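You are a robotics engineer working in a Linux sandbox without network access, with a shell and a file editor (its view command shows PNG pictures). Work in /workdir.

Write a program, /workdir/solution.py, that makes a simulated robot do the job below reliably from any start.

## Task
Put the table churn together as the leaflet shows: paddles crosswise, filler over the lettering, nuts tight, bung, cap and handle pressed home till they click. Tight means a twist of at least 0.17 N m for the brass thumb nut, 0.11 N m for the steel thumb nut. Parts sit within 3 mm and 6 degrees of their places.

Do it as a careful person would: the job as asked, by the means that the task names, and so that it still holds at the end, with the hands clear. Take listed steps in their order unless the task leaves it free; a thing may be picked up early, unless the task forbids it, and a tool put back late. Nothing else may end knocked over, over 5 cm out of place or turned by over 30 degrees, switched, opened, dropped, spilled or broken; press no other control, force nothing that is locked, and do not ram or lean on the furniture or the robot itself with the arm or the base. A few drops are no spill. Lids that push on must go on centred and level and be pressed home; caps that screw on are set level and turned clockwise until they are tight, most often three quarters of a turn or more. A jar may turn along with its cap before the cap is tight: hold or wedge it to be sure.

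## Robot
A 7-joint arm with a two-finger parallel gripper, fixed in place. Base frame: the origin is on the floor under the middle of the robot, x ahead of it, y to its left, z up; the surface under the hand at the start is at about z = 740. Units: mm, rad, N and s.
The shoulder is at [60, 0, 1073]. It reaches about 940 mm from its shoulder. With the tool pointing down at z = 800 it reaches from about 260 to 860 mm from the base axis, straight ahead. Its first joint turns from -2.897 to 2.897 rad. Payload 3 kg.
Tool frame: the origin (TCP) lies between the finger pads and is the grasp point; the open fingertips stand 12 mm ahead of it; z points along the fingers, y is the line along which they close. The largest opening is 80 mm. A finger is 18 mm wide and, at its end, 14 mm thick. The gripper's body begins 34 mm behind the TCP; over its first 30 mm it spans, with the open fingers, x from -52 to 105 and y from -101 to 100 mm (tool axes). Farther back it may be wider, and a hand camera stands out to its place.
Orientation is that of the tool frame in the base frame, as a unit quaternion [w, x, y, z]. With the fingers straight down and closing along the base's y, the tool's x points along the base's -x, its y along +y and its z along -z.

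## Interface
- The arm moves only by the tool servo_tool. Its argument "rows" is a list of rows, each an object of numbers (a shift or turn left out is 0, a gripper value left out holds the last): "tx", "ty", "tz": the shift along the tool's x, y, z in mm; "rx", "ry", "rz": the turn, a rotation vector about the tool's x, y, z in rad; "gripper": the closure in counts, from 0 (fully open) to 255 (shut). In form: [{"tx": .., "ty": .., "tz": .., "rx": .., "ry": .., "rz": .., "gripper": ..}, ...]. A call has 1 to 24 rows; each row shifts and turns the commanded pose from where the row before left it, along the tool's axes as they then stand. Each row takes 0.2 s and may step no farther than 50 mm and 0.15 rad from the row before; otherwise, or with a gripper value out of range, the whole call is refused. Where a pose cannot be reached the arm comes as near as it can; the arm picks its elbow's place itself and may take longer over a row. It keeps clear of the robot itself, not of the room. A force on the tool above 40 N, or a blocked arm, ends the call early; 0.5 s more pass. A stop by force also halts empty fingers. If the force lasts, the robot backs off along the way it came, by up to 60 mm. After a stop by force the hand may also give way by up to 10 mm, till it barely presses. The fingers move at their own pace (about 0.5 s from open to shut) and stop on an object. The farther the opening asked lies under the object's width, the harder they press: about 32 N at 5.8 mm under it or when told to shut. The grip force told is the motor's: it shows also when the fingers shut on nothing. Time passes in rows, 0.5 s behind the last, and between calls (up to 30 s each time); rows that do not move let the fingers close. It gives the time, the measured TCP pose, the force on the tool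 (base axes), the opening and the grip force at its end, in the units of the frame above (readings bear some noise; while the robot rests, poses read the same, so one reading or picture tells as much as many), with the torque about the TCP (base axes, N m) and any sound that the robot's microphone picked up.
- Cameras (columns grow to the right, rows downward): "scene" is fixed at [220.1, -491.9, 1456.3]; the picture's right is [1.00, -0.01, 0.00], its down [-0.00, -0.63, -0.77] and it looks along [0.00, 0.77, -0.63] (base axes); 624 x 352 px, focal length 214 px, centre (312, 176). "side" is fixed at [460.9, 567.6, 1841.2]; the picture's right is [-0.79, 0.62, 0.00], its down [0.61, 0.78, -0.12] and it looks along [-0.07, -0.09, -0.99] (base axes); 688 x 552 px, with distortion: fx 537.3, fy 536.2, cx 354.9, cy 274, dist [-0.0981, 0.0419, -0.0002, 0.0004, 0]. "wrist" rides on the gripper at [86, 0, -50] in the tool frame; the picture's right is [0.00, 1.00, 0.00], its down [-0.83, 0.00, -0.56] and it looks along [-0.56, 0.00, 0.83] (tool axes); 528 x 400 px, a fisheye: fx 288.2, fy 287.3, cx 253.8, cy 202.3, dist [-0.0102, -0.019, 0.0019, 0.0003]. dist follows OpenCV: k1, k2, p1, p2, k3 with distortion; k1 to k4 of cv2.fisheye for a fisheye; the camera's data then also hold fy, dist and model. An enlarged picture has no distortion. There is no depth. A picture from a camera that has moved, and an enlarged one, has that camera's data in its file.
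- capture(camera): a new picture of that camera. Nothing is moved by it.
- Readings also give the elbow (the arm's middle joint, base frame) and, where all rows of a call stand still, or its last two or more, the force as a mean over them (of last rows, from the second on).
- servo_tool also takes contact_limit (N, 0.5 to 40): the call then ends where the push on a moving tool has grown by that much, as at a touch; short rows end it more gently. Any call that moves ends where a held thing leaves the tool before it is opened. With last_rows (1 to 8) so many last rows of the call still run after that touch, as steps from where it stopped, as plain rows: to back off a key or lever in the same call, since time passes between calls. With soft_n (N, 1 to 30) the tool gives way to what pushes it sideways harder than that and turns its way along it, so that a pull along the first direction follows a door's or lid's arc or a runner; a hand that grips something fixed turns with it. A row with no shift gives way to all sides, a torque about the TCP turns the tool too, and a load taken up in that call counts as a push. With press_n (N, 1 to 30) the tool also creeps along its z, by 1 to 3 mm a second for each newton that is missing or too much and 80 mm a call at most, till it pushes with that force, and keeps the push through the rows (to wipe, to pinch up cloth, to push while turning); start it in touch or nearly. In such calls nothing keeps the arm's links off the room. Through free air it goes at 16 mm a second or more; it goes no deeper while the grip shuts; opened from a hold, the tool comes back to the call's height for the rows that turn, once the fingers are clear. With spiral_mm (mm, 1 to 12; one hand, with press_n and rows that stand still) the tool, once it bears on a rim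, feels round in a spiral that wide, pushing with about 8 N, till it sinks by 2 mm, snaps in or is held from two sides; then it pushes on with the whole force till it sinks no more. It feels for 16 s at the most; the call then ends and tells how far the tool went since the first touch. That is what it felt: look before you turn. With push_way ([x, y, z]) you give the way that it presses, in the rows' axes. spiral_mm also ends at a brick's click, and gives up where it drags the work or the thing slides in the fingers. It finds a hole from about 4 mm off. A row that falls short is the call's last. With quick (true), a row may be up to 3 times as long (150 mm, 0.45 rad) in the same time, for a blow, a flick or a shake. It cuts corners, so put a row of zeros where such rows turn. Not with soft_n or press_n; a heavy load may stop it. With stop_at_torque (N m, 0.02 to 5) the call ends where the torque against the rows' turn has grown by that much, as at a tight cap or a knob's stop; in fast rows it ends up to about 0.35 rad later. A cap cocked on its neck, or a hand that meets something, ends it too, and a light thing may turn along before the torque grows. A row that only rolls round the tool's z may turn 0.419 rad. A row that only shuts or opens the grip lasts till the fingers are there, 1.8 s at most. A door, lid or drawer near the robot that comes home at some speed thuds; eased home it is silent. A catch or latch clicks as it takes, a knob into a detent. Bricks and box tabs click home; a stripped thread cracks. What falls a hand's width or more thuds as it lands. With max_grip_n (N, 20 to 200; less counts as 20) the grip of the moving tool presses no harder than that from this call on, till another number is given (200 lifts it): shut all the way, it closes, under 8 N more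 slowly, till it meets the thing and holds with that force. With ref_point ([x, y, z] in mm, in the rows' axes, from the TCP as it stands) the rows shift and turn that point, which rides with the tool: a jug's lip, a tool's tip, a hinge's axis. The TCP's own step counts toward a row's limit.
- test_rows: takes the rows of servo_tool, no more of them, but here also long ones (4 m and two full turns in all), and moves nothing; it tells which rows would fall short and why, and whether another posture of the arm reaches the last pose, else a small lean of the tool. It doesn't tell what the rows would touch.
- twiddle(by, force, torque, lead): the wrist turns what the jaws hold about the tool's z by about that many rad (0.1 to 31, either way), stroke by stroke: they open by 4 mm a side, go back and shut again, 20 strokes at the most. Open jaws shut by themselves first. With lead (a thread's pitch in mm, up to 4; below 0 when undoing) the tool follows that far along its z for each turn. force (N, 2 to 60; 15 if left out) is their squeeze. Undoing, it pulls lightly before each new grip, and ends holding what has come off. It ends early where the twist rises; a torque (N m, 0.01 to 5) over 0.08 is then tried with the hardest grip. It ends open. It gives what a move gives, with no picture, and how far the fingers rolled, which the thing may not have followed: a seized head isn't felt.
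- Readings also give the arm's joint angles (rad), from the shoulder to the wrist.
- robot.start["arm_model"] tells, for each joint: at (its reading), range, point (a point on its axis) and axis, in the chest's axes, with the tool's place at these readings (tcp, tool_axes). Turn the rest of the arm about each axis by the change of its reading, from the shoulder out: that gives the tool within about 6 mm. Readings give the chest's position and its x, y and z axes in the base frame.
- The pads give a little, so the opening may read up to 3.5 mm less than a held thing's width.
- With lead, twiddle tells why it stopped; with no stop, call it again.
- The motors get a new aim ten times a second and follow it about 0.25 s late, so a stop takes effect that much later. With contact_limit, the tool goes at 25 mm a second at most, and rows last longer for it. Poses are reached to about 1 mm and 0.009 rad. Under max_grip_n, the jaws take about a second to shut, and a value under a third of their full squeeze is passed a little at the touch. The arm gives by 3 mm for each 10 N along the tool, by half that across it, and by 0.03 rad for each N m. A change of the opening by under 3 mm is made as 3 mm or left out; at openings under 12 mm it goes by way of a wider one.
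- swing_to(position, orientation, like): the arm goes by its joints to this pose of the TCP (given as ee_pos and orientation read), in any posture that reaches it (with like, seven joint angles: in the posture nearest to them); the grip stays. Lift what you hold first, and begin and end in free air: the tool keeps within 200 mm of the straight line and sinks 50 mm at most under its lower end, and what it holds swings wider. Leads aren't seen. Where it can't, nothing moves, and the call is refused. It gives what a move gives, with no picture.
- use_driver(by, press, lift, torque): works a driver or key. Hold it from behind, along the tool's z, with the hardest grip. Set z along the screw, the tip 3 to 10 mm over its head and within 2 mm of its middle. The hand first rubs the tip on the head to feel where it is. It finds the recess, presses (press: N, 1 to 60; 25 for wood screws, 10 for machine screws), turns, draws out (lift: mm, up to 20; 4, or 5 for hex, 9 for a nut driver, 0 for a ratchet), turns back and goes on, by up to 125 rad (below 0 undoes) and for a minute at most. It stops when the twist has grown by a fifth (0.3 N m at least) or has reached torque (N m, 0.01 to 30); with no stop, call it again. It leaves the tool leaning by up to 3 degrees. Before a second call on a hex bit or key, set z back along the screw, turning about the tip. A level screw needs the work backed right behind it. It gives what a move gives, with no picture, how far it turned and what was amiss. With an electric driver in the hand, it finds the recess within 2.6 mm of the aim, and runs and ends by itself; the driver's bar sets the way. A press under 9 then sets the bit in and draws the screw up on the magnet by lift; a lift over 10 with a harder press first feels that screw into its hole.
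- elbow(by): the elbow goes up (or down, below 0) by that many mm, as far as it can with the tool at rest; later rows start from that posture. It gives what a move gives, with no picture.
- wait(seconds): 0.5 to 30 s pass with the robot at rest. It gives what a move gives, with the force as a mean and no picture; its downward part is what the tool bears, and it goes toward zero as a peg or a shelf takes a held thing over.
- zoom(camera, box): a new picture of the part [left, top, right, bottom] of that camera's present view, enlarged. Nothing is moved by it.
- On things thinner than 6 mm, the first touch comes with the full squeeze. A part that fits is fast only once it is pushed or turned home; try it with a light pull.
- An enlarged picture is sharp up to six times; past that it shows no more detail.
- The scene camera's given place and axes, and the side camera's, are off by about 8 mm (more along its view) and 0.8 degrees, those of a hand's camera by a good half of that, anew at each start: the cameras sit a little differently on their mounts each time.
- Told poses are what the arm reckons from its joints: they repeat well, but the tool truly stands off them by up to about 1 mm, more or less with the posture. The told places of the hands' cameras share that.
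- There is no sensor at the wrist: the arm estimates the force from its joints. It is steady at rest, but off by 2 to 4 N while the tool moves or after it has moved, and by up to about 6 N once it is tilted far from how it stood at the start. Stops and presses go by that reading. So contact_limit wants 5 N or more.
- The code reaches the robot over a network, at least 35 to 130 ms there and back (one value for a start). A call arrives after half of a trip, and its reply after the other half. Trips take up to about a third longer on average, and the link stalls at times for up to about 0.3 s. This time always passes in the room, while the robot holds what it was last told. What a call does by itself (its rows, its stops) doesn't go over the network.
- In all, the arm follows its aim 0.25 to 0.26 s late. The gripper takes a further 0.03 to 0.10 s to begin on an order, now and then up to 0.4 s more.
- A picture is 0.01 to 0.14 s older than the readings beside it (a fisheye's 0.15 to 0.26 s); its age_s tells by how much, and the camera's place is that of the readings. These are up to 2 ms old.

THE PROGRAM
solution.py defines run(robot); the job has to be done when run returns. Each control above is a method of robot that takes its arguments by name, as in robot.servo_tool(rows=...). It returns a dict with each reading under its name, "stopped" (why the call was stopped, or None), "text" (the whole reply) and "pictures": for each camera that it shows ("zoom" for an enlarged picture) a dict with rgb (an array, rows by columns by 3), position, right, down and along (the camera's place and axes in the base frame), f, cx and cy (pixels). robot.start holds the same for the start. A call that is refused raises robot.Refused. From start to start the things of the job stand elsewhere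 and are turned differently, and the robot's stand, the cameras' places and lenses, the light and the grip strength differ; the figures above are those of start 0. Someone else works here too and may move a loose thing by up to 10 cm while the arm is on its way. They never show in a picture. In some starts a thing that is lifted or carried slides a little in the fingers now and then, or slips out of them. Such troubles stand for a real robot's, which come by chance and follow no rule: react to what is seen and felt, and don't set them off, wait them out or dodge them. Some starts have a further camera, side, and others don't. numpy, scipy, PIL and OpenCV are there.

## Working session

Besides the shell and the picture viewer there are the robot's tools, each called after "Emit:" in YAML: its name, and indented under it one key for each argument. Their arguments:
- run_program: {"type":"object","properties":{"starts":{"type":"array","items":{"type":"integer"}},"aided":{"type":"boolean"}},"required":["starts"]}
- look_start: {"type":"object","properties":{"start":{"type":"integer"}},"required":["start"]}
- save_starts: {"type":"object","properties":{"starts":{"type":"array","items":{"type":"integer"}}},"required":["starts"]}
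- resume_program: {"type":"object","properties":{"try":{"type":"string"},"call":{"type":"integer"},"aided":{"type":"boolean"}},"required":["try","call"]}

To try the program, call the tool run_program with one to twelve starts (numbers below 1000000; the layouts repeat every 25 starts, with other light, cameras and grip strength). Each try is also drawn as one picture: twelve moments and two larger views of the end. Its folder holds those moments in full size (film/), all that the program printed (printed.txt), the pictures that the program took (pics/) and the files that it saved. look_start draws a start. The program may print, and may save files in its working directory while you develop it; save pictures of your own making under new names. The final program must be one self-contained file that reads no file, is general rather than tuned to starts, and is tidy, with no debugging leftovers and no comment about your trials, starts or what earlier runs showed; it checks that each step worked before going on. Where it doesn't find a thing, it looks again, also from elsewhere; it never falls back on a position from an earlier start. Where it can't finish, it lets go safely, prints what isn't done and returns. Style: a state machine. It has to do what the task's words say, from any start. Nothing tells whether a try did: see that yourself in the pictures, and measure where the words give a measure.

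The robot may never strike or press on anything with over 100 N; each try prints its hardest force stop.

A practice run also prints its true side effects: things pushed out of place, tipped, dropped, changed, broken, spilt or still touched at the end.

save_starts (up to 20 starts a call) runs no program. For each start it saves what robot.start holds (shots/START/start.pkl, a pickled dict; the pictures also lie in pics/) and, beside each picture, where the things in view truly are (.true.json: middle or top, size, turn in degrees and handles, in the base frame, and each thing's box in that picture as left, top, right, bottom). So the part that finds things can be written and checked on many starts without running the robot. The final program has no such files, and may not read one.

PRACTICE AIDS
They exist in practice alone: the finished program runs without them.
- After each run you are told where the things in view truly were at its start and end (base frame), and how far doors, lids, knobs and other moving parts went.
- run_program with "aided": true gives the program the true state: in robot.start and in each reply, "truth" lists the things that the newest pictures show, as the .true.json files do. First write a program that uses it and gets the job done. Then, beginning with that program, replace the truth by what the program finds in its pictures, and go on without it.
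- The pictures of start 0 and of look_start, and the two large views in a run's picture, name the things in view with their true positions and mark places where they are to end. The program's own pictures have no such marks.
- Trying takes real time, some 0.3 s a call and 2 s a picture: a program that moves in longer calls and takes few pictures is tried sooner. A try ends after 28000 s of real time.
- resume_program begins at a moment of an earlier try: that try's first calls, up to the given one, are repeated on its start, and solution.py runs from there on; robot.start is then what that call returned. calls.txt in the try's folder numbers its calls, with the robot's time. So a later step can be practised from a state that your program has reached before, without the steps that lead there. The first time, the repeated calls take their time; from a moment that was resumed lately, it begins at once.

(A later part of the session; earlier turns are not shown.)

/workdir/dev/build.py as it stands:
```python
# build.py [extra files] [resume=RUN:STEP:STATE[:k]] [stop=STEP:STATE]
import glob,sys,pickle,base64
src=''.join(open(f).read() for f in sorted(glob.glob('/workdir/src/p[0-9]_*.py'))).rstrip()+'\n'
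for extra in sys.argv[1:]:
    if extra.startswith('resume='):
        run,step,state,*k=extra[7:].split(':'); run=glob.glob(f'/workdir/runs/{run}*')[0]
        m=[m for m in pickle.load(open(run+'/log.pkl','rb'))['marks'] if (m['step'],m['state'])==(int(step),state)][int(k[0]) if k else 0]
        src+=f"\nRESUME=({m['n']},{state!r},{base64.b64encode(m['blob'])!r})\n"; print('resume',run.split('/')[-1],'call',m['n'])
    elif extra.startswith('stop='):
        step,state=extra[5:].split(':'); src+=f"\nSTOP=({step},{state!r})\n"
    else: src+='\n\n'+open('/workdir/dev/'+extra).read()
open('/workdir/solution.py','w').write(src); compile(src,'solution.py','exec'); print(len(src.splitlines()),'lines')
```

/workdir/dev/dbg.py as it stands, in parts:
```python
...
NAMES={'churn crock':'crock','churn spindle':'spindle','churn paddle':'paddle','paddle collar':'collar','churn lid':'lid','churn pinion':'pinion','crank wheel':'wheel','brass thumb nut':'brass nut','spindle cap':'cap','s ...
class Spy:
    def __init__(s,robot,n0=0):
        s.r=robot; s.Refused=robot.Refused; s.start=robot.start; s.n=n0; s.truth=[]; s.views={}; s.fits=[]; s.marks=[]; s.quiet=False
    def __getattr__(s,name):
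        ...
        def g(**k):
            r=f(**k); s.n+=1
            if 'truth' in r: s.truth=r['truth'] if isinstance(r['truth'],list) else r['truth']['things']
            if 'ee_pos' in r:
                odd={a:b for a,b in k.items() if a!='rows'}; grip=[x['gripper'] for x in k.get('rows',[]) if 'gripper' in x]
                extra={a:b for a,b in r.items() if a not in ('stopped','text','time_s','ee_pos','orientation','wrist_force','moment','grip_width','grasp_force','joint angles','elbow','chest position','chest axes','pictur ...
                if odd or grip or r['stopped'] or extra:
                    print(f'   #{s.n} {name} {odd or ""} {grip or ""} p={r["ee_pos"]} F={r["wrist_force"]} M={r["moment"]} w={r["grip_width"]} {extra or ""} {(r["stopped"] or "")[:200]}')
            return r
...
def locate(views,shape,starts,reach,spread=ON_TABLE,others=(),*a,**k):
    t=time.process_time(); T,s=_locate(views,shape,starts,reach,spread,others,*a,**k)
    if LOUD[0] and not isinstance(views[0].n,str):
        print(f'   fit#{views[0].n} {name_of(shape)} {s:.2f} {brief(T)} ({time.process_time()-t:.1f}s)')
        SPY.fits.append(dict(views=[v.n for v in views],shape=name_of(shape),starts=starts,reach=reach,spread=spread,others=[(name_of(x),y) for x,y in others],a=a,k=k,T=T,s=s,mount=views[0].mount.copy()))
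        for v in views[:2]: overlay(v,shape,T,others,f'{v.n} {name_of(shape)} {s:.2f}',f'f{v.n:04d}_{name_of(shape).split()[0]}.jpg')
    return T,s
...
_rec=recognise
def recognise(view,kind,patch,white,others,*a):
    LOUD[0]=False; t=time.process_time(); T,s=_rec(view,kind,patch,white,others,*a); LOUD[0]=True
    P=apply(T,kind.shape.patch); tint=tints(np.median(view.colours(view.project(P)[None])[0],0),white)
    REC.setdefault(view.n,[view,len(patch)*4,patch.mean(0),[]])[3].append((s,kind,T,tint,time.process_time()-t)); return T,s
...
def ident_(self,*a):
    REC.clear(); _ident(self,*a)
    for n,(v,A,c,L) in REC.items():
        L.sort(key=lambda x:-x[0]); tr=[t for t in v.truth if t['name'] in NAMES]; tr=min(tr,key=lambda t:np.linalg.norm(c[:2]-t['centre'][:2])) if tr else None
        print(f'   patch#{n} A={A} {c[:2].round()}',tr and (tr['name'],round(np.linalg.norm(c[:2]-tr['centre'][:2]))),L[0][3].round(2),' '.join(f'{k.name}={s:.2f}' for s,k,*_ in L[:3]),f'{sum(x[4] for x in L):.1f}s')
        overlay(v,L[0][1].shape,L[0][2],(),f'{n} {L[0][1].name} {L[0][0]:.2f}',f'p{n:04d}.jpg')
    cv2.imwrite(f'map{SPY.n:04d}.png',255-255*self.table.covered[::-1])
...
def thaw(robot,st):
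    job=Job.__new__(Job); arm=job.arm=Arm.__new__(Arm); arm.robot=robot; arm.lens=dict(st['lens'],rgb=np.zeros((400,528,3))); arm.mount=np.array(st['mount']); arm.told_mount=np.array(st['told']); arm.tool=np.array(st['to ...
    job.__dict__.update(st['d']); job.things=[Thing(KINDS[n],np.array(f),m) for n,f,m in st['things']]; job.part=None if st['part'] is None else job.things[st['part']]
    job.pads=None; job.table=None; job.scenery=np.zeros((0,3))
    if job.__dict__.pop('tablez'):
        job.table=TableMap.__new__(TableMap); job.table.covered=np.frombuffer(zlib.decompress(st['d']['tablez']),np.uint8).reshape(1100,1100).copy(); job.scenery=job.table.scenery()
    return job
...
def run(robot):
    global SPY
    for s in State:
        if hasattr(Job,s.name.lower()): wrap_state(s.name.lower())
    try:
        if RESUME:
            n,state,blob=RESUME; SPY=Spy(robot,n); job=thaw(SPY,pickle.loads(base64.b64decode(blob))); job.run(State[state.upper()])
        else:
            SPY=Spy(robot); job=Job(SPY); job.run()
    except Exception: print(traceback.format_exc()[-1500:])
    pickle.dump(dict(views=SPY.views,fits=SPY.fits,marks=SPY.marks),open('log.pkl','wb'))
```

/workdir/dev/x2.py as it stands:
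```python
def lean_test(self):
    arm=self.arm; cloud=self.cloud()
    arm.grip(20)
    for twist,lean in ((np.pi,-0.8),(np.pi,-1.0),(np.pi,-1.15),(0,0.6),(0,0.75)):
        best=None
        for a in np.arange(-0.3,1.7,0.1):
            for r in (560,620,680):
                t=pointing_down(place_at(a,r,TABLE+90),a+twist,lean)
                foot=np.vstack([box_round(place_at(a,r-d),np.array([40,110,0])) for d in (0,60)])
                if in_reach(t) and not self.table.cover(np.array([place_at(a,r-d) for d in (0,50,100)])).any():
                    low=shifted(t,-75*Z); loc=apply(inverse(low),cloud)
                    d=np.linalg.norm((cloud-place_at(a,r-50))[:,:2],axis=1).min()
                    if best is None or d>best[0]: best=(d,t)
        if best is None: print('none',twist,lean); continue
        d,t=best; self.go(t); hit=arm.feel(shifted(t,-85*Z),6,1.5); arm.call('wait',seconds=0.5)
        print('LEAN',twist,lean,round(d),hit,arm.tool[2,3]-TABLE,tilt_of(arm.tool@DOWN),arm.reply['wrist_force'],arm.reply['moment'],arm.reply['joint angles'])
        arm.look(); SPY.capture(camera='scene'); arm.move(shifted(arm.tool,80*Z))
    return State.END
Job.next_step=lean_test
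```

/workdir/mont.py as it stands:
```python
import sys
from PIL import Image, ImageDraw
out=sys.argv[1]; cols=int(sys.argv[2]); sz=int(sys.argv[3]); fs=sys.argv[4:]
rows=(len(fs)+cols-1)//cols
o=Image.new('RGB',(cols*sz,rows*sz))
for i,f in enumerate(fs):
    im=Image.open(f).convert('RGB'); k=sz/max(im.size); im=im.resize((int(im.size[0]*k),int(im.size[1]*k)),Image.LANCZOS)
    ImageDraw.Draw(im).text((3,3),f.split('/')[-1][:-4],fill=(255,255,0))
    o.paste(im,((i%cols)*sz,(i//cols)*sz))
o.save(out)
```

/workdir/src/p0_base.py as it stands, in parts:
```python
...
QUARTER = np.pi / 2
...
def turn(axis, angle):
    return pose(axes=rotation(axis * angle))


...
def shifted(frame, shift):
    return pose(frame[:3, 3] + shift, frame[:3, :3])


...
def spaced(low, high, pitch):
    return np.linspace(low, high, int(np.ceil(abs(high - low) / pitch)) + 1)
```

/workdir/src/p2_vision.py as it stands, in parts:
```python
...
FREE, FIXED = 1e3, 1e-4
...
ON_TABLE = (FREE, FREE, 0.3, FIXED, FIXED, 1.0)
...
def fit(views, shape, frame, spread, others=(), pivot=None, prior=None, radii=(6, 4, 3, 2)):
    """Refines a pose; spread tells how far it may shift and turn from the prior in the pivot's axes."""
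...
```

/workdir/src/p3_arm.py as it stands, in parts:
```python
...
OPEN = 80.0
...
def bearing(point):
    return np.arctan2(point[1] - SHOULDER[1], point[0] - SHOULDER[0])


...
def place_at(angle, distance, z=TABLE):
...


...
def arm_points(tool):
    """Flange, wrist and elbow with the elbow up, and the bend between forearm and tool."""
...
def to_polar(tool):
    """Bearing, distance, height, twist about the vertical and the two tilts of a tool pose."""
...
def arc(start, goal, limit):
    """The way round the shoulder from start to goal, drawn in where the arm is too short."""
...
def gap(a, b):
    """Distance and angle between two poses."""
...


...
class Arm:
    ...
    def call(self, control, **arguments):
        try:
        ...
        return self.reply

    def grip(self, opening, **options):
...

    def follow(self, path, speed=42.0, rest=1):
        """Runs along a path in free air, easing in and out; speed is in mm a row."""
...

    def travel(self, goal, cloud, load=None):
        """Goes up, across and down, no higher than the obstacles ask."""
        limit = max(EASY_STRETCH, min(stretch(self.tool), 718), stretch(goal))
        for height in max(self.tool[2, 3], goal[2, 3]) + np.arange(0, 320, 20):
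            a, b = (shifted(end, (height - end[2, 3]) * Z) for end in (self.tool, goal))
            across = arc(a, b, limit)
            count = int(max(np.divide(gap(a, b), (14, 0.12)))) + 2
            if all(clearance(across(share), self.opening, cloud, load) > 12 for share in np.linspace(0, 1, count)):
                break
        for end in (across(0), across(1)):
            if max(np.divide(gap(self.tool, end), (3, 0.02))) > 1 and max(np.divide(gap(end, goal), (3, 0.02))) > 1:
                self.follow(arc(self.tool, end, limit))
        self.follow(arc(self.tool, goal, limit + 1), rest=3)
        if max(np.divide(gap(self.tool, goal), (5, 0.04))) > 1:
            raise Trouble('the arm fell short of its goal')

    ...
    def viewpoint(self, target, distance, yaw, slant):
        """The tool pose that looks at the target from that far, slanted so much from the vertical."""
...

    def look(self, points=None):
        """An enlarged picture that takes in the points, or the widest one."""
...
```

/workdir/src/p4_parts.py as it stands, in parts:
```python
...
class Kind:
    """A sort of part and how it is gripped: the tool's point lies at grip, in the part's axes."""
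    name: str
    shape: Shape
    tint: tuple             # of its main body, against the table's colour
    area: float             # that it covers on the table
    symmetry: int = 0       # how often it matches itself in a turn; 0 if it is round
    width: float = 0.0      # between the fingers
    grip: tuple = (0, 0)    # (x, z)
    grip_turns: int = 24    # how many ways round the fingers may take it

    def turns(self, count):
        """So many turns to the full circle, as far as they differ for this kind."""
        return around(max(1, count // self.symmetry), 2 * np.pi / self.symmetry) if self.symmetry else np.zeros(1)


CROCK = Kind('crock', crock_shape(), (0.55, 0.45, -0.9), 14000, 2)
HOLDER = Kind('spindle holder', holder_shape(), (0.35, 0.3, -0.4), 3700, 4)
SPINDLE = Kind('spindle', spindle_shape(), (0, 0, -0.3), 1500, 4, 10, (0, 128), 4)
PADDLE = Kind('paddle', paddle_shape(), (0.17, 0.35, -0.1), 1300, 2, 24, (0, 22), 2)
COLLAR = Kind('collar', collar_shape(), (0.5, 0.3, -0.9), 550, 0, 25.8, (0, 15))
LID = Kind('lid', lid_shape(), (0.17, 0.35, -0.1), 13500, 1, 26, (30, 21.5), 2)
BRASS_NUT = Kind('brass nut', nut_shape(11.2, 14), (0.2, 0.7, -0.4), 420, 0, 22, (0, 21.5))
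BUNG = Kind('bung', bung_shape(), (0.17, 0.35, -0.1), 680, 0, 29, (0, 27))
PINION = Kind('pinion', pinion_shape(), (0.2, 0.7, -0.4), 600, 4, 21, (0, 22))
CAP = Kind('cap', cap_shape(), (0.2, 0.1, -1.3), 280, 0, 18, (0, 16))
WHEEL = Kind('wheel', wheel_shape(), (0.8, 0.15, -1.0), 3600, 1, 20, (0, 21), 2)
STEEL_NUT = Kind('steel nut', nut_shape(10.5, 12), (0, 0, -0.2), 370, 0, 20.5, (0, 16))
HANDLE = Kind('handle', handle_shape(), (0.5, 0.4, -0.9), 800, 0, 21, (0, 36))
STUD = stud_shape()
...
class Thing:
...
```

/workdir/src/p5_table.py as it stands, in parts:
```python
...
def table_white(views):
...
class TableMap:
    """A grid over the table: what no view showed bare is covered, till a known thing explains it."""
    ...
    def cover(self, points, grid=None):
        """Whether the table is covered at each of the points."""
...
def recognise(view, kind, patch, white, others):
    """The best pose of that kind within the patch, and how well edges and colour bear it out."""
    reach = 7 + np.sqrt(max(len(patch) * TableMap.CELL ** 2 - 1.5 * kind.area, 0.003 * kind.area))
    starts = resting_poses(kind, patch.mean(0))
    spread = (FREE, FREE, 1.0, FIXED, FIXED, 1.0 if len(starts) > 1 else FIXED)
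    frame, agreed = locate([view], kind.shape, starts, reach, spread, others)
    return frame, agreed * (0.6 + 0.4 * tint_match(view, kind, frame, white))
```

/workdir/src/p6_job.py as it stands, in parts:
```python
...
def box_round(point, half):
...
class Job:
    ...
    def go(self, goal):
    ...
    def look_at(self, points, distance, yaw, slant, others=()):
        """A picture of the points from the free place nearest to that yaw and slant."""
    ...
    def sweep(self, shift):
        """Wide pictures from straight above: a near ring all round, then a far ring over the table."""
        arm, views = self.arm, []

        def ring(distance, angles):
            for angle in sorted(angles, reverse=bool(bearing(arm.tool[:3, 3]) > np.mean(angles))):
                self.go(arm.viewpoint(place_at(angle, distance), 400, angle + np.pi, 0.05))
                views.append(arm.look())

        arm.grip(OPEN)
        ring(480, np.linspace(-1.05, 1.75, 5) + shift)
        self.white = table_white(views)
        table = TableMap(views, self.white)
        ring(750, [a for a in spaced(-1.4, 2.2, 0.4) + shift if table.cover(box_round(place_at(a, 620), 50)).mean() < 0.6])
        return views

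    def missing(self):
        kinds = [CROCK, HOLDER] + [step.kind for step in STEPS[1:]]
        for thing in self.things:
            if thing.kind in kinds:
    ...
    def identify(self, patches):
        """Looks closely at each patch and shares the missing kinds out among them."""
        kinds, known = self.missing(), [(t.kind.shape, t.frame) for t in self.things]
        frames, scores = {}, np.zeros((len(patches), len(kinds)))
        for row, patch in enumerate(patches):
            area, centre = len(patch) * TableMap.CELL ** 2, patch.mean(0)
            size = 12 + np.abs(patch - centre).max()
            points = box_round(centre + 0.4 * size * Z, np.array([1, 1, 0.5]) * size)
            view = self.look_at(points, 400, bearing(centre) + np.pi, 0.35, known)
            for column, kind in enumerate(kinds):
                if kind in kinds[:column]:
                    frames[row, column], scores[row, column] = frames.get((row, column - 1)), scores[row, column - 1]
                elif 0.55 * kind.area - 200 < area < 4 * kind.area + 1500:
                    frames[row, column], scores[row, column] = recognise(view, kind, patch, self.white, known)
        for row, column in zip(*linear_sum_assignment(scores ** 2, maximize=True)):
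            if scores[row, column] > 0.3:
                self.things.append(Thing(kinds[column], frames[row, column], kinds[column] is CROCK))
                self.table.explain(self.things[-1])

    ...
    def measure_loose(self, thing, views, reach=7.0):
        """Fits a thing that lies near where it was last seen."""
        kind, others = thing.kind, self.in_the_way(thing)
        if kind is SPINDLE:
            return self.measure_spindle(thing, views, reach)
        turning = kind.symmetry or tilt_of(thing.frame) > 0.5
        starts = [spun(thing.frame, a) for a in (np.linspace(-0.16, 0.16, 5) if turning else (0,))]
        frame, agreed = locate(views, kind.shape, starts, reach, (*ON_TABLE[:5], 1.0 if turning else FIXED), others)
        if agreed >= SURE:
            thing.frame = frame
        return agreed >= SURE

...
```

Emit:
run_program:
  starts: [0]
  aided: true

```text
start 0: the program ran to its end; ended at 41 s after 20 calls; force stops 0; side effects: none; picture: runs/011_start0/film.png
truly, at the start (base frame, mm): churn crock middle [515.0, 509.0, 804.0], turned 175.0 degrees; churn spindle middle [382.0, 635.0, 821.0], turned -47.0 degrees; churn paddle middle [330.0, 786.0, 752.0], turned -46.0 degrees; churn paddle middle [176.0, 628.0, 752.0], turned 133.0 degrees; paddle collar middle [449.0, 331.0, 747.0], turned 157.0 degrees; churn lid middle [674.0, 219.0, 767.0], turned 151.0 degrees; churn pinion middle [321.0, 610.0, 750.0], turned 135.0 degrees; crank wheel middle [510.0, 284.0, 760.0], turned -122.0 degrees; brass thumb nut middle [329.0, 537.0, 747.0], turned -165.0 degrees; brass thumb nut middle [419.0, 373.0, 747.0], turned 63.0 degrees; spindle cap middle [255.0, 510.0, 748.0], turned -86.0 degrees; steel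 thumb nut middle [651.0, 56.0, 746.0], turned -98.0 degrees; crank handle middle [770.0, 379.0, 750.0], turned 174.0 degrees; filler bung middle [253.0, 424.0, 752.0], turned -74.0 degrees
truly, at the end (base frame, mm): churn crock middle [515.0, 509.0, 804.0], turned 175.0 degrees; churn spindle middle [382.0, 635.0, 821.0], turned -47.0 degrees; churn paddle middle [330.0, 786.0, 752.0], turned -46.0 degrees; churn paddle middle [176.0, 628.0, 752.0], turned 133.0 degrees; paddle collar middle [449.0, 331.0, 747.0], turned 157.0 degrees; churn lid middle [674.0, 219.0, 767.0], turned 151.0 degrees; churn pinion middle [321.0, 610.0, 750.0], turned 135.0 degrees; crank wheel middle [510.0, 284.0, 760.0], turned -122.0 degrees; brass thumb nut middle [329.0, 537.0, 747.0], turned -165.0 degrees; brass thumb nut middle [419.0, 373.0, 747.0], turned 63.0 degrees; spindle cap middle [255.0, 510.0, 748.0], turned -86.0 degrees; steel thumb nut middle [651.0, 56.0, 746.0], turned -98.0 degrees; crank handle middle [770.0, 379.0, 750.0], turned 174.0 degrees; filler bung middle [253.0, 424.0, 752.0], turned -74.0 degrees; table churn leaflet middle [714.0, 647.0, 873.0], turned -45.0 degrees; spindle holder middle [385.0, 637.0, 749.0], turned -62.0 degrees
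== survey [spindle] call 0
   #1 servo_tool  [0] p=[356.0, 329.2, 1079.9] F=[-0.2, 1.1, -0.1] M=[-0.11, -0.05, 0.01] w=80.0  
   #20 servo_tool   p=[541.6, 534.6, 1051.8] F=[0.8, 0.3, -0.8] M=[-0.04, 0.25, 0.17] w=80.0 {'out of reach, approached as far as the arm can': 'row 6 (row 6: joint 1 at its end (1 is at the shoulder); short by 11.0 mm and 0.017 rad)'} 
spindle: the arm fell short of its goal
== recover [spindle] call 20
```

```bash
cd /workdir; cut -c1-260 runs/011_start0/calls.txt | head -40; python3 - <<'E'
import pickle
st=pickle.load(open('shots/0/start.pkl','rb')); print(st['arm_model']); print(st['text'])
E
grep -n "joint\|^\[" runs/009_start0/printed.txt | head -20
```

```text
1 1.0 s servo_tool
2 4.8 s servo_tool
3 8.6 s servo_tool
4 12.4 s servo_tool
5 14.4 s servo_tool
6 14.5 s zoom
7 17.7 s servo_tool
8 17.8 s zoom
9 21.1 s servo_tool
10 21.1 s zoom
11 24.4 s servo_tool
12 24.5 s zoom
13 27.7 s servo_tool
14 27.8 s zoom
15 31.6 s servo_tool
16 35.2 s servo_tool
17 35.3 s zoom
18 38.5 s servo_tool
19 38.6 s zoom
20 40.5 s servo_tool
{'at': [0.83654, -0.32132, 0.00209, 2.3925, 0.00052, 1.07146, 0.83776], 'range': [[-2.86234, 2.86234], [-1.72788, 1.72788], [-2.86234, 2.86234], [0.10472, 3.03687], [-2.86234, 2.86234], [-0.57596, 3.12414], [-3.64774, 2.07694]], 'point': [[60.0, 0.0, 0.0], [60.0, 0.0, 0.0], [-6.9, -74.1, 299.8], [45.4, -15.9, 325.9], [297.2, 264.0, 214.0], [297.2, 264.0, 214.0], [356.0, 329.4, 106.9]], 'axis': [[0.0, 0.0, 1.0], [-0.7423, 0.6701, 0.0], [-0.2116, -0.2345, 0.9488], [-0.7436, 0.6686, -0.0006], [0.5869, 0.6522, -0.4798], [-0.7434, 0.6688, -0.0002], [-0.0006, -0.0009, -1.0]], 'slides': [False, False, False, False, False, False, False], 'tcp': [356.0, 329.3, 6.9], 'tool_axes': [[-1.0, -0.0004, 0.0006], [-0.0004, 1.0, -0.0009], [-0.0006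, -0.0009, -1.0]]}
time_s: 0.0
ee_pos: [355.9, 329.3, 1079.9]
orientation: [0.0, 0.0, 1.0, -0.001]
wrist_force: [0.0, 0.0, 0.0]
moment: [0.0, 0.0, 0.0]
grip_width: 80.0
grasp_force: 0.1
joint angles: [0.836, -0.321, 0.002, 2.393, 0.0, 1.072, 0.838]
elbow: [44.8, -15.8, 1399.0]
chest position: [0.1, 0.0, 1073.1]
chest axes: [[1.0, 0.0004, 0.0], [-0.0004, 1.0, 0.0], [0.0, 0.0, 1.0]]
1:[[ 8.00000e-04 -8.26500e-01 -5.62900e-01  8.63303e+01]
5:[0.059 0.009] [0.574, -0.742, -0.99, 2.69, -1.154, 0.604, -2.339] 291
6:[2.226 0.007] [1.121, -0.621, -0.866, 2.716, -1.009, 0.473, -2.436] 291
7:[1.391 0.006] [1.634, -0.534, -0.689, 2.742, -0.831, 0.367, -2.55] 291
8:[1.039 0.011] [2.189, -0.499, -0.532, 2.759, -0.614, 0.33, -2.704] 291
9:[0.973 0.005] [2.265, 0.339, -0.45, 1.904, 0.321, 0.398, -3.363] 541
10:[1.488 0.004] [1.96, 0.367, -0.611, 1.901, 0.443, 0.419, -3.437] 541
11:[0.882 0.005] [1.578, 0.391, -0.688, 1.894, 0.52, 0.422, -3.487] 541
12:[0.678 0.005] [1.147, 0.4, -0.714, 1.887, 0.525, 0.44, -3.487] 541
13:[1.606 0.009] [0.696, 0.403, -0.719, 1.885, 0.538, 0.438, -3.503] 541
14:[1.407 0.003] [0.255, 0.405, -0.733, 1.892, 0.564, 0.438, -3.52] 541
15:[0.624 0.004] [1.772, 0.817, -1.103, 1.635, 0.775, 1.192, 0.946] 591
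16:[0.732 0.005] [1.723, 0.4, -0.96, 2.119, 0.641, 0.684, -0.789] 481
17:[0.576 0.001] [1.393, 0.358, -0.543, 2.079, 0.143, 0.326, -2.95] 501
```

View /workdir/runs/011_start0/film.png

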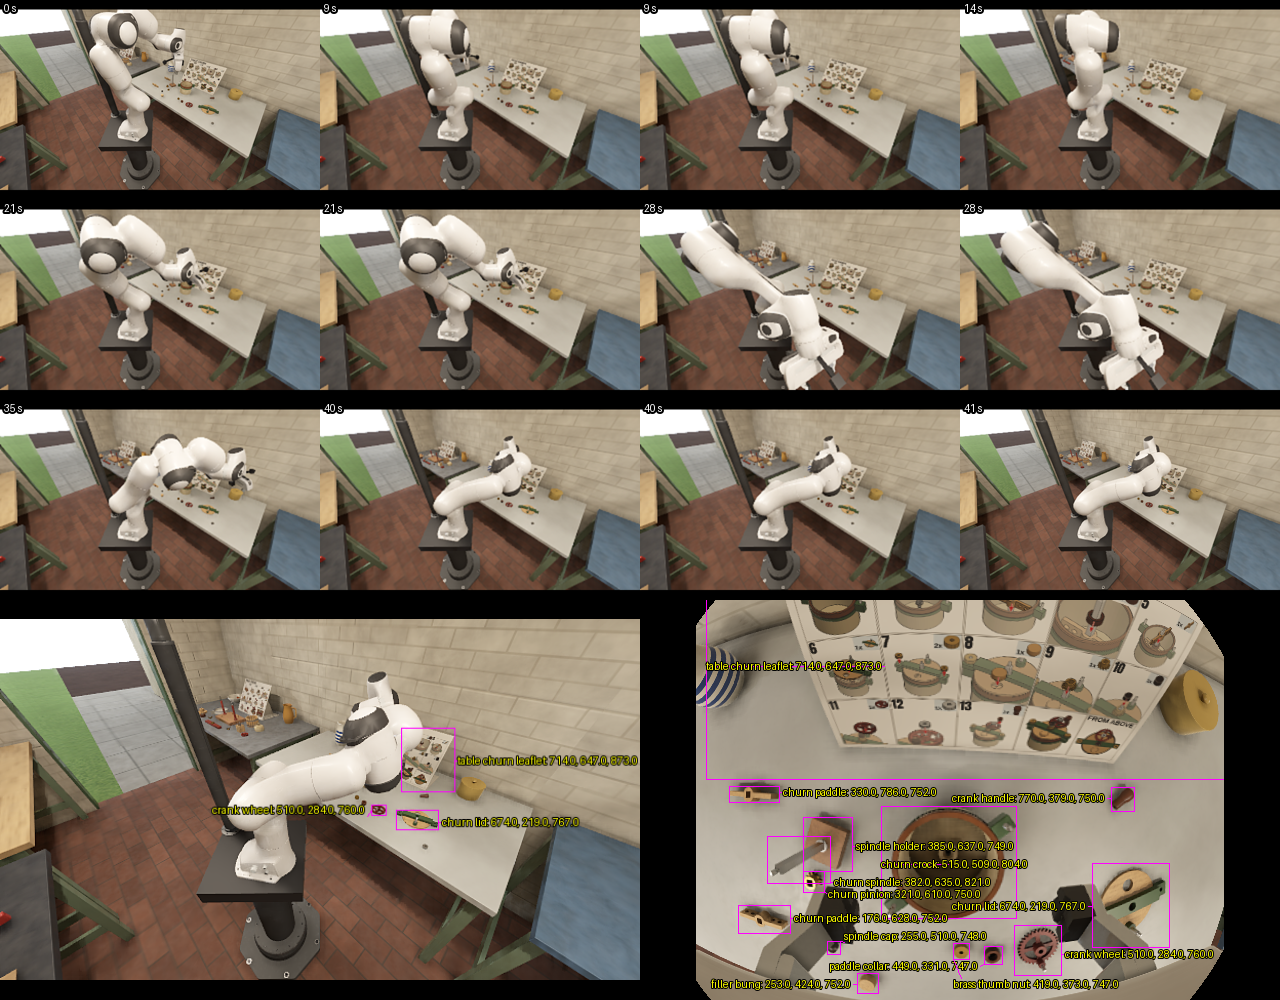

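```bash
cd /workdir; python3 - <<'E'
p='src/p3_arm.py'; s=open(p).read()
s=s.replace('''                self.follow(arc(self.tool, end, limit))
''','''                self.follow(arc(self.tool, end, limit))
                self.lift_elbow()
''')
s=s.replace('''        self.follow(arc(self.tool, goal, limit + 1), rest=3)
''','''        self.follow(arc(self.tool, goal, limit + 1), rest=3)
        self.lift_elbow()
''')
s=s.replace('''    def travel(self''','''    def lift_elbow(self):
        sag = arm_points(self.tool)[2][2] - self.reply['elbow'][2]
        if sag > 12:
            self.call('elbow', by=float(sag))

    def swing(self, goal):
        """Goes by the joints, high over the table, into the plain posture with the elbow up."""
        angle, _, _, twist, *_ = to_polar(goal)
        x, y, z, w = Rotation.from_matrix(goal[:3, :3]).as_quat().tolist()
        self.call('swing_to', position=goal[:3, 3].tolist(), orientation=[w, x, y, z],
                  like=[float(angle), 0.3, 0.0, 1.9, 0.0, 1.0, float(-twist)])

    def travel(self''')
open(p,'w').write(s)
p='src/p6_job.py'; s=open(p).read()
a=s.index("        def ring(distance, angles):"); b=s.index("        return views\n\n    def missing")
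s=s[:a]+'''        def ring(distance, angles):
            for angle in sorted(angles, reverse=bool(bearing(arm.tool[:3, 3]) > np.mean(angles))):
                tool = arm.viewpoint(place_at(angle, distance), 400, angle + QUARTER, 0.05)
                if not views:
                    self.go(shifted(arm.tool, max(0, tool[2, 3] - arm.tool[2, 3]) * Z))
                    arm.swing(tool)
                self.go(tool)
                views.append(arm.look())

        arm.grip(OPEN)
        ring(570, np.linspace(-0.9, 1.8, 6) + shift)
        self.white = table_white(views)
        table = TableMap(views, self.white)
        ring(760, [a for a in spaced(-1.2, 2.0, 0.4) + shift if table.cover(box_round(place_at(a, 650), 60)).mean() < 0.6])
'''+s[b:]
s=s.replace("view = self.look_at(points, 400, bearing(centre) + np.pi, 0.35, known)","view = self.look_at(points, 380, bearing(centre) + 0.8, 0.35, known)")
open(p,'w').write(s)
p='dev/dbg.py'; s=open(p).read()
s=s.replace("""                if odd or grip""","""                s.q.append((s.n,name,r['ee_pos'],r['joint angles'],r['elbow'],r['time_s']))
                if name=='swing_to': odd={'q':r['joint angles']}
                if name=='elbow': odd={'by':round(k['by']),'q':r['joint angles']}
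                if odd or grip""").replace("s.quiet=False","s.q=[]").replace("marks=SPY.marks)","marks=SPY.marks,q=SPY.q)")
open(p,'w').write(s)
E
cd dev; python3 build.py dbg.py x2.py
```

```text
1518 lines
```

Emit:
run_program:
  starts: [0]
  aided: true

```text
start 0: the program ran to its end; ended at 119 s after 64 calls; force stops 0; side effects: none; picture: runs/012_start0/film.png
truly, at the start (base frame, mm): churn crock middle [515.0, 509.0, 804.0], turned 175.0 degrees; churn spindle middle [382.0, 635.0, 821.0], turned -47.0 degrees; churn paddle middle [330.0, 786.0, 752.0], turned -46.0 degrees; churn paddle middle [176.0, 628.0, 752.0], turned 133.0 degrees; paddle collar middle [449.0, 331.0, 747.0], turned 157.0 degrees; churn lid middle [674.0, 219.0, 767.0], turned 151.0 degrees; churn pinion middle [321.0, 610.0, 750.0], turned 135.0 degrees; crank wheel middle [510.0, 284.0, 760.0], turned -122.0 degrees; brass thumb nut middle [329.0, 537.0, 747.0], turned -165.0 degrees; brass thumb nut middle [419.0, 373.0, 747.0], turned 63.0 degrees; spindle cap middle [255.0, 510.0, 748.0], turned -86.0 degrees; steel thumb nut middle [651.0, 56.0, 746.0], turned -98.0 degrees; crank handle middle [770.0, 379.0, 750.0], turned 174.0 degrees; filler bung middle [253.0, 424.0, 752.0], turned -74.0 degrees
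truly, at the end (base frame, mm): churn crock middle [515.0, 509.0, 804.0], turned 175.0 degrees; churn spindle middle [382.0, 635.0, 821.0], turned -47.0 degrees; churn paddle middle [330.0, 786.0, 752.0], turned -46.0 degrees; churn paddle middle [176.0, 628.0, 752.0], turned 133.0 degrees; paddle collar middle [449.0, 331.0, 747.0], turned 157.0 degrees; churn lid middle [674.0, 219.0, 767.0], turned 151.0 degrees; churn pinion middle [321.0, 610.0, 750.0], turned 135.0 degrees; crank wheel middle [510.0, 284.0, 760.0], turned -122.0 degrees; brass thumb nut middle [329.0, 537.0, 747.0], turned -165.0 degrees; brass thumb nut middle [419.0, 373.0, 747.0], turned 63.0 degrees; spindle cap middle [255.0, 510.0, 748.0], turned -86.0 degrees; steel thumb nut middle [651.0, 56.0, 746.0], turned -98.0 degrees; crank handle middle [770.0, 379.0, 750.0], turned 174.0 degrees; filler bung middle [253.0, 424.0, 752.0], turned -74.0 degrees; spindle holder middle [385.0, 637.0, 749.0], turned -62.0 degrees
== survey [spindle] call 0
   #1 servo_tool  [0] p=[356.0, 329.2, 1079.9] F=[0.0, 1.1, -0.1] M=[-0.1, -0.04, 0.02] w=80.0  
   #3 swing_to {'q': [1.984, 0.152, 0.024, 1.95, -0.579, 1.227, -1.112]}  p=[-97.3, 549.1, 1052.4] F=[2.6, -0.8, -0.9] M=[-0.18, 0.16, 0.24] w=80.0  
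   #15 elbow {'by': 13, 'q': [0.246, 0.26, -1.011, 1.969, -0.354, 1.148, -1.262]}  p=[435.1, -428.4, 1052.9] F=[-0.7, 1.0, -1.4] M=[-0.23, -0.09, 0.23] w=80.0  
   fit#5 other 0.92 [ -97.65  545.35 1045.13] yaw -166.5 tilt 148.4 (0.2s)
   patch#29 A=5400 [388. 638.] ('spindle holder', 3) [ 0.26  0.27 -0.46] spindle holder=0.63 paddle=0.11 wheel=0.11 0.8s
   patch#32 A=15132 [516. 512.] ('churn crock', 3) [ 0.44  0.42 -0.87] crock=0.65 lid=0.13 spindle holder=0.11 1.8s
   patch#35 A=4132 [511. 287.] ('crank wheel', 3) [ 0.8   0.18 -1.15] wheel=0.51 handle=0.19 spindle holder=0.17 1.2s
   patch#38 A=14576 [675. 221.] ('churn lid', 2) [ 0.18  0.29 -0.15] lid=0.76 spindle holder=0.19 wheel=0.15 2.2s
   patch#41 A=284 [654.  62.] ('steel thumb nut', 6) [ 0.05  0.03 -0.47] steel nut=0.56 brass nut=0.22 cap=0.20 0.7s
   patch#44 A=1600 [771. 381.] ('crank handle', 3) [ 0.43  0.27 -0.98] handle=0.61 cap=0.27 collar=0.16 1.5s
   patch#47 A=1032 [449. 334.] ('paddle collar', 3) [ 0.45  0.31 -0.86] collar=0.67 handle=0.27 cap=0.23 1.4s
   patch#49 A=868 [420. 376.] ('brass thumb nut', 3) [ 0.28  0.65 -0.77] brass nut=0.62 bung=0.22 handle=0.20 1.3s
   patch#51 A=836 [330. 540.] ('brass thumb nut', 3) [ 0.27  0.65 -0.68] brass nut=0.59 bung=0.24 handle=0.20 1.3s
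   patch#53 A=1008 [254. 425.] ('filler bung', 2) [0.14 0.27 0.02] bung=0.57 handle=0.16 steel nut=0.14 1.5s
   patch#55 A=1124 [322. 612.] ('churn pinion', 2) [ 0.27  0.64 -0.73] pinion=0.62 bung=0.27 brass nut=0.19 1.5s
   patch#58 A=3096 [334. 787.] ('churn paddle', 4) [ 0.17  0.3  -0.16] paddle=0.71 handle=0.22 pinion=0.21 0.9s
   patch#61 A=580 [256. 510.] ('spindle cap', 1) [ 0.2   0.13 -1.32] cap=0.70 steel nut=0.19 handle=0.17 1.1s
   patch#64 A=2168 [179. 630.] ('churn paddle', 3) [ 0.14  0.26 -0.1 ] paddle=0.66 cap=0.31 steel nut=0.21 1.3s
spindle: not found: paddle
== recover [spindle] call 64
```

```bash
cd /workdir; cat > dev/qs.py <<'E'
import pickle,sys,glob,numpy as np
D=pickle.load(open(glob.glob(f'/workdir/runs/{sys.argv[1]}*')[0]+'/log.pkl','rb')); a,b=(int(x) for x in sys.argv[2:4])
for n,name,p,q,e,t in D['q']:
    if a<=n<=b: print(n,name[:5],round(np.arctan2(p[1],p[0]-60),2),round(np.hypot(p[1],p[0]-60)),round(p[2]),np.round(q,2).tolist(),round(e[2]))
E
python3 dev/qs.py 012 0 70; python3 mont.py pics/m.png 5 380 runs/012_start0/p00*.jpg runs/012_start0/map0064.png
```

```text
1 servo 0.84 443 1080 [0.84, -0.32, 0.0, 2.39, 0.0, 1.07, 0.84] 1399
2 servo 0.84 443 1080 [0.84, -0.32, 0.0, 2.39, 0.0, 1.07, 0.84] 1399
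3 swing 1.85 571 1052 [1.98, 0.15, 0.02, 1.95, -0.58, 1.23, -1.11] 1373
4 servo 1.85 570 1052 [1.98, 0.15, 0.02, 1.96, -0.58, 1.22, -1.11] 1373
6 servo 1.31 570 1050 [1.72, 0.16, -0.27, 1.96, -0.53, 1.2, -1.14] 1373
8 servo 0.77 571 1053 [1.45, 0.18, -0.56, 1.96, -0.48, 1.18, -1.18] 1372
10 servo 0.23 570 1053 [1.15, 0.21, -0.81, 1.96, -0.43, 1.17, -1.21] 1370
12 servo -0.31 570 1051 [0.79, 0.26, -1.01, 1.98, -0.36, 1.13, -1.26] 1367
14 servo -0.85 570 1053 [0.4, 0.35, -1.2, 1.97, -0.24, 1.12, -1.34] 1360
15 elbow -0.85 569 1053 [0.25, 0.26, -1.01, 1.97, -0.35, 1.15, -1.26] 1367
17 servo 0.04 760 1050 [0.42, 0.89, -0.48, 0.9, -0.18, 1.46, -1.45] 1215
19 servo 0.44 760 1053 [0.77, 0.88, -0.39, 0.89, -0.25, 1.48, -1.43] 1216
21 servo 0.84 759 1053 [1.13, 0.85, -0.3, 0.91, -0.31, 1.48, -1.42] 1221
23 servo 1.24 760 1051 [1.46, 0.85, -0.16, 0.89, -0.43, 1.5, -1.38] 1219
25 servo 1.64 760 1054 [1.81, 0.86, -0.08, 0.87, -0.47, 1.52, -1.36] 1218
27 servo 1.04 679 1054 [1.28, 0.56, -0.25, 1.31, -0.05, 1.45, -0.84] 1298
28 servo 1.04 680 1045 [1.27, 0.57, -0.25, 1.32, -0.05, 1.43, -0.83] 1297
30 servo 1.04 679 1055 [1.27, 0.56, -0.25, 1.3, -0.05, 1.46, -0.83] 1298
31 servo 0.79 647 1056 [1.14, 0.45, -0.38, 1.5, -0.02, 1.38, -0.85] 1324
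33 servo 0.49 496 1056 [1.03, -0.05, -0.47, 2.13, -0.21, 1.23, -0.72] 1392
34 servo 0.49 496 1041 [1.03, -0.03, -0.47, 2.15, -0.21, 1.19, -0.72] 1391
36 servo 0.49 496 1062 [1.03, -0.05, -0.46, 2.12, -0.21, 1.24, -0.72] 1393
37 servo 0.28 615 1062 [0.87, 0.37, -0.62, 1.65, 0.02, 1.34, -0.88] 1343
39 servo 0.04 558 1062 [0.77, 0.18, -0.72, 1.89, -0.07, 1.28, -0.83] 1373
40 servo 0.04 559 1031 [0.8, 0.22, -0.75, 1.94, -0.04, 1.21, -0.84] 1368
42 servo 0.37 725 1031 [0.7, 0.65, -0.47, 1.29, 0.29, 1.26, -1.07] 1279
43 servo 0.37 725 1014 [0.7, 0.65, -0.46, 1.34, 0.29, 1.21, -1.06] 1279
45 servo 0.37 725 1034 [0.7, 0.64, -0.46, 1.3, 0.28, 1.25, -1.06] 1282
46 servo 0.63 474 1035 [1.1, -0.09, -0.4, 2.23, -0.23, 1.18, -0.7] 1395
48 servo 0.73 482 1034 [1.14, -0.06, -0.35, 2.21, -0.22, 1.17, -0.7] 1393
50 servo 1.04 564 1034 [1.34, 0.18, -0.26, 1.92, -0.14, 1.22, -0.77] 1369
52 servo 1.05 429 1034 [1.34, -0.22, -0.21, 2.38, -0.24, 1.16, -0.68] 1399
54 servo 1.11 627 1033 [1.35, 0.39, -0.23, 1.63, -0.1, 1.32, -0.8] 1336
56 servo 1.12 752 1034 [1.2, 0.72, -0.13, 1.1, 0.09, 1.32, -0.96] 1255
57 servo 1.12 751 1022 [1.2, 0.73, -0.13, 1.13, 0.09, 1.29, -0.96] 1255
59 servo 1.12 752 1032 [1.2, 0.72, -0.12, 1.1, 0.09, 1.32, -0.96] 1255
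60 servo 1.13 508 1032 [1.35, 0.02, -0.16, 2.12, -0.19, 1.18, -0.72] 1387
62 servo 1.13 508 1043 [1.35, 0.01, -0.16, 2.11, -0.19, 1.21, -0.72] 1388
63 servo 1.32 603 1044 [1.49, 0.29, -0.12, 1.74, -0.15, 1.29, -0.76] 1353
```

View /workdir/pics/m.png

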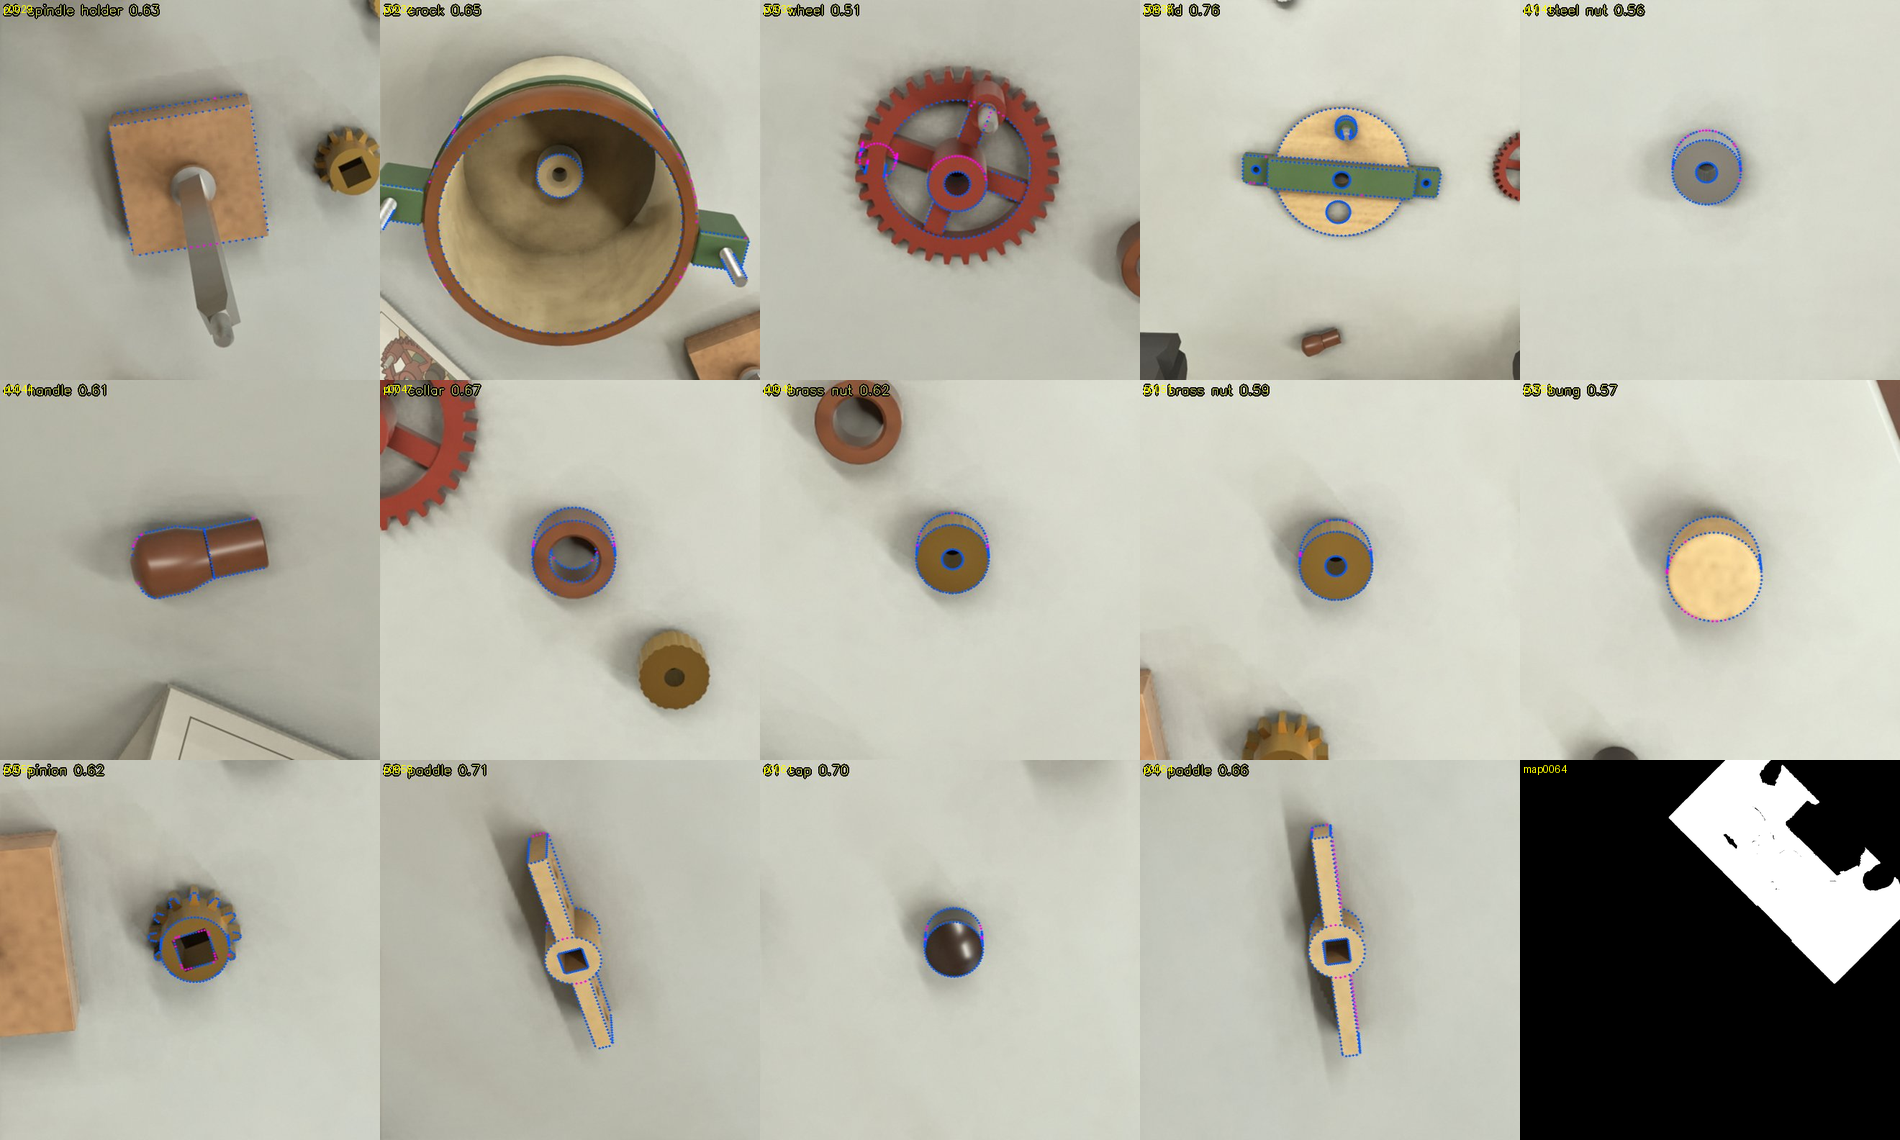

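```bash
cd /workdir; python3 - <<'E'
p='src/p3_arm.py'; s=open(p).read()
s=s.replace('''        sag = arm_points(self.tool)[2][2] - self.reply['elbow'][2]
        if sag > 12:
            self.call('elbow', by=float(sag))
''','''        if abs(self.reply['joint angles'][2]) > 0.6:
            self.call('elbow', by=80.0)
''')
s=s.replace("if max(np.divide(gap(self.tool, end), (3, 0.02))) > 1 and max(np.divide(gap(end, goal), (3, 0.02))) > 1:","if max(np.divide(gap(self.tool, end), (2, 0.02))) > 1 and gap(end, goal)[0] > 8:")
open(p,'w').write(s)
p='src/p4_parts.py'; s=open(p).read()
s=s.replace('''may take it
''','''may take it
    likeness: tuple = ()    # turns after which it looks nearly the same
''')
s=s.replace("21, (0, 22))","21, (0, 22), 24, (-np.pi / 6, np.pi / 6))").replace("20, (0, 21), 2)","20, (0, 21), 2, (-QUARTER, QUARTER, np.pi))")
s=s.replace("(0.55, 0.45, -0.9), 14000","(0.5, 0.42, -0.9), 14000").replace("(0.35, 0.3, -0.4), 3700","(0.3, 0.28, -0.45), 3700").replace("(0.17, 0.35, -0.1)","(0.16, 0.3, -0.1)").replace("(0.2, 0.7, -0.4)","(0.25, 0.65, -0.5)").replace("(0, 0, -0.2), 370","(0.03, 0.03, -0.4), 370").replace("(0.5, 0.4, -0.9), 800","(0.46, 0.32, -0.95), 800").replace("(0.5, 0.3, -0.9), 550","(0.46, 0.32, -0.9), 550")
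open(p,'w').write(s)
p='src/p5_table.py'; s=open(p).read()
s=s.replace('''    frame, agreed = locate([view], kind.shape, starts, reach, spread, others)
''','''    frame, agreed = locate_part([view], kind, starts, reach, spread, others)
''').replace('''def recognise(''','''def locate_part(views, kind, starts, reach, spread, others):
    """Like locate, and then tells the part's pose from those that look nearly the same."""
    best = locate(views, kind.shape, starts, reach, spread, others)
    rivals = [fit(views, kind.shape, best[0] @ turn(Z, angle), spread, others) for angle in kind.likeness]
    return max([best, *rivals], key=lambda item: item[1])


def recognise(''')
open(p,'w').write(s)
p='src/p6_job.py'; s=open(p).read()
a=s.index("            for column, kind in enumerate(kinds):"); b=s.index("        for row, column in zip(*linear")
s=s[:a]+'''            for kind in dict.fromkeys(kinds):
                if 0.55 * kind.area - 200 < area < 4 * kind.area + 1500:
                    frames[row, kind], scores[row, [k is kind for k in kinds]] = recognise(view, kind, patch, self.white, known)
'''+s[b:]
s=s.replace("Thing(kinds[column], frames[row, column], kinds","Thing(kinds[column], frames[row, kinds[column]], kinds").replace("scores[row, column] > 0.3:","scores[row, column] > 0.36:")
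s=s.replace("locate(views, kind.shape, starts, reach, (*ON_TABLE[:5], 1.0 if turning else FIXED), others)","locate_part(views, kind, starts, reach, (FREE, FREE, 0.5, FIXED, FIXED, 1.0 if turning else FIXED), others)")
open(p,'w').write(s)
p='dev/dbg.py'; s=open(p).read()
s=s.replace("arm.reply={}","arm.reply={'joint angles':[0]*7}").replace("        print(f'   patch#","        if L[0][0]<.5 or len(L)>1 and L[1][0]>L[0][0]-.15 or tr and NAMES[tr['name']]!=L[0][1].name: print(f'   patch#")
open(p,'w').write(s)
E
cd dev; python3 build.py dbg.py x2.py
```

```text
1523 lines
```

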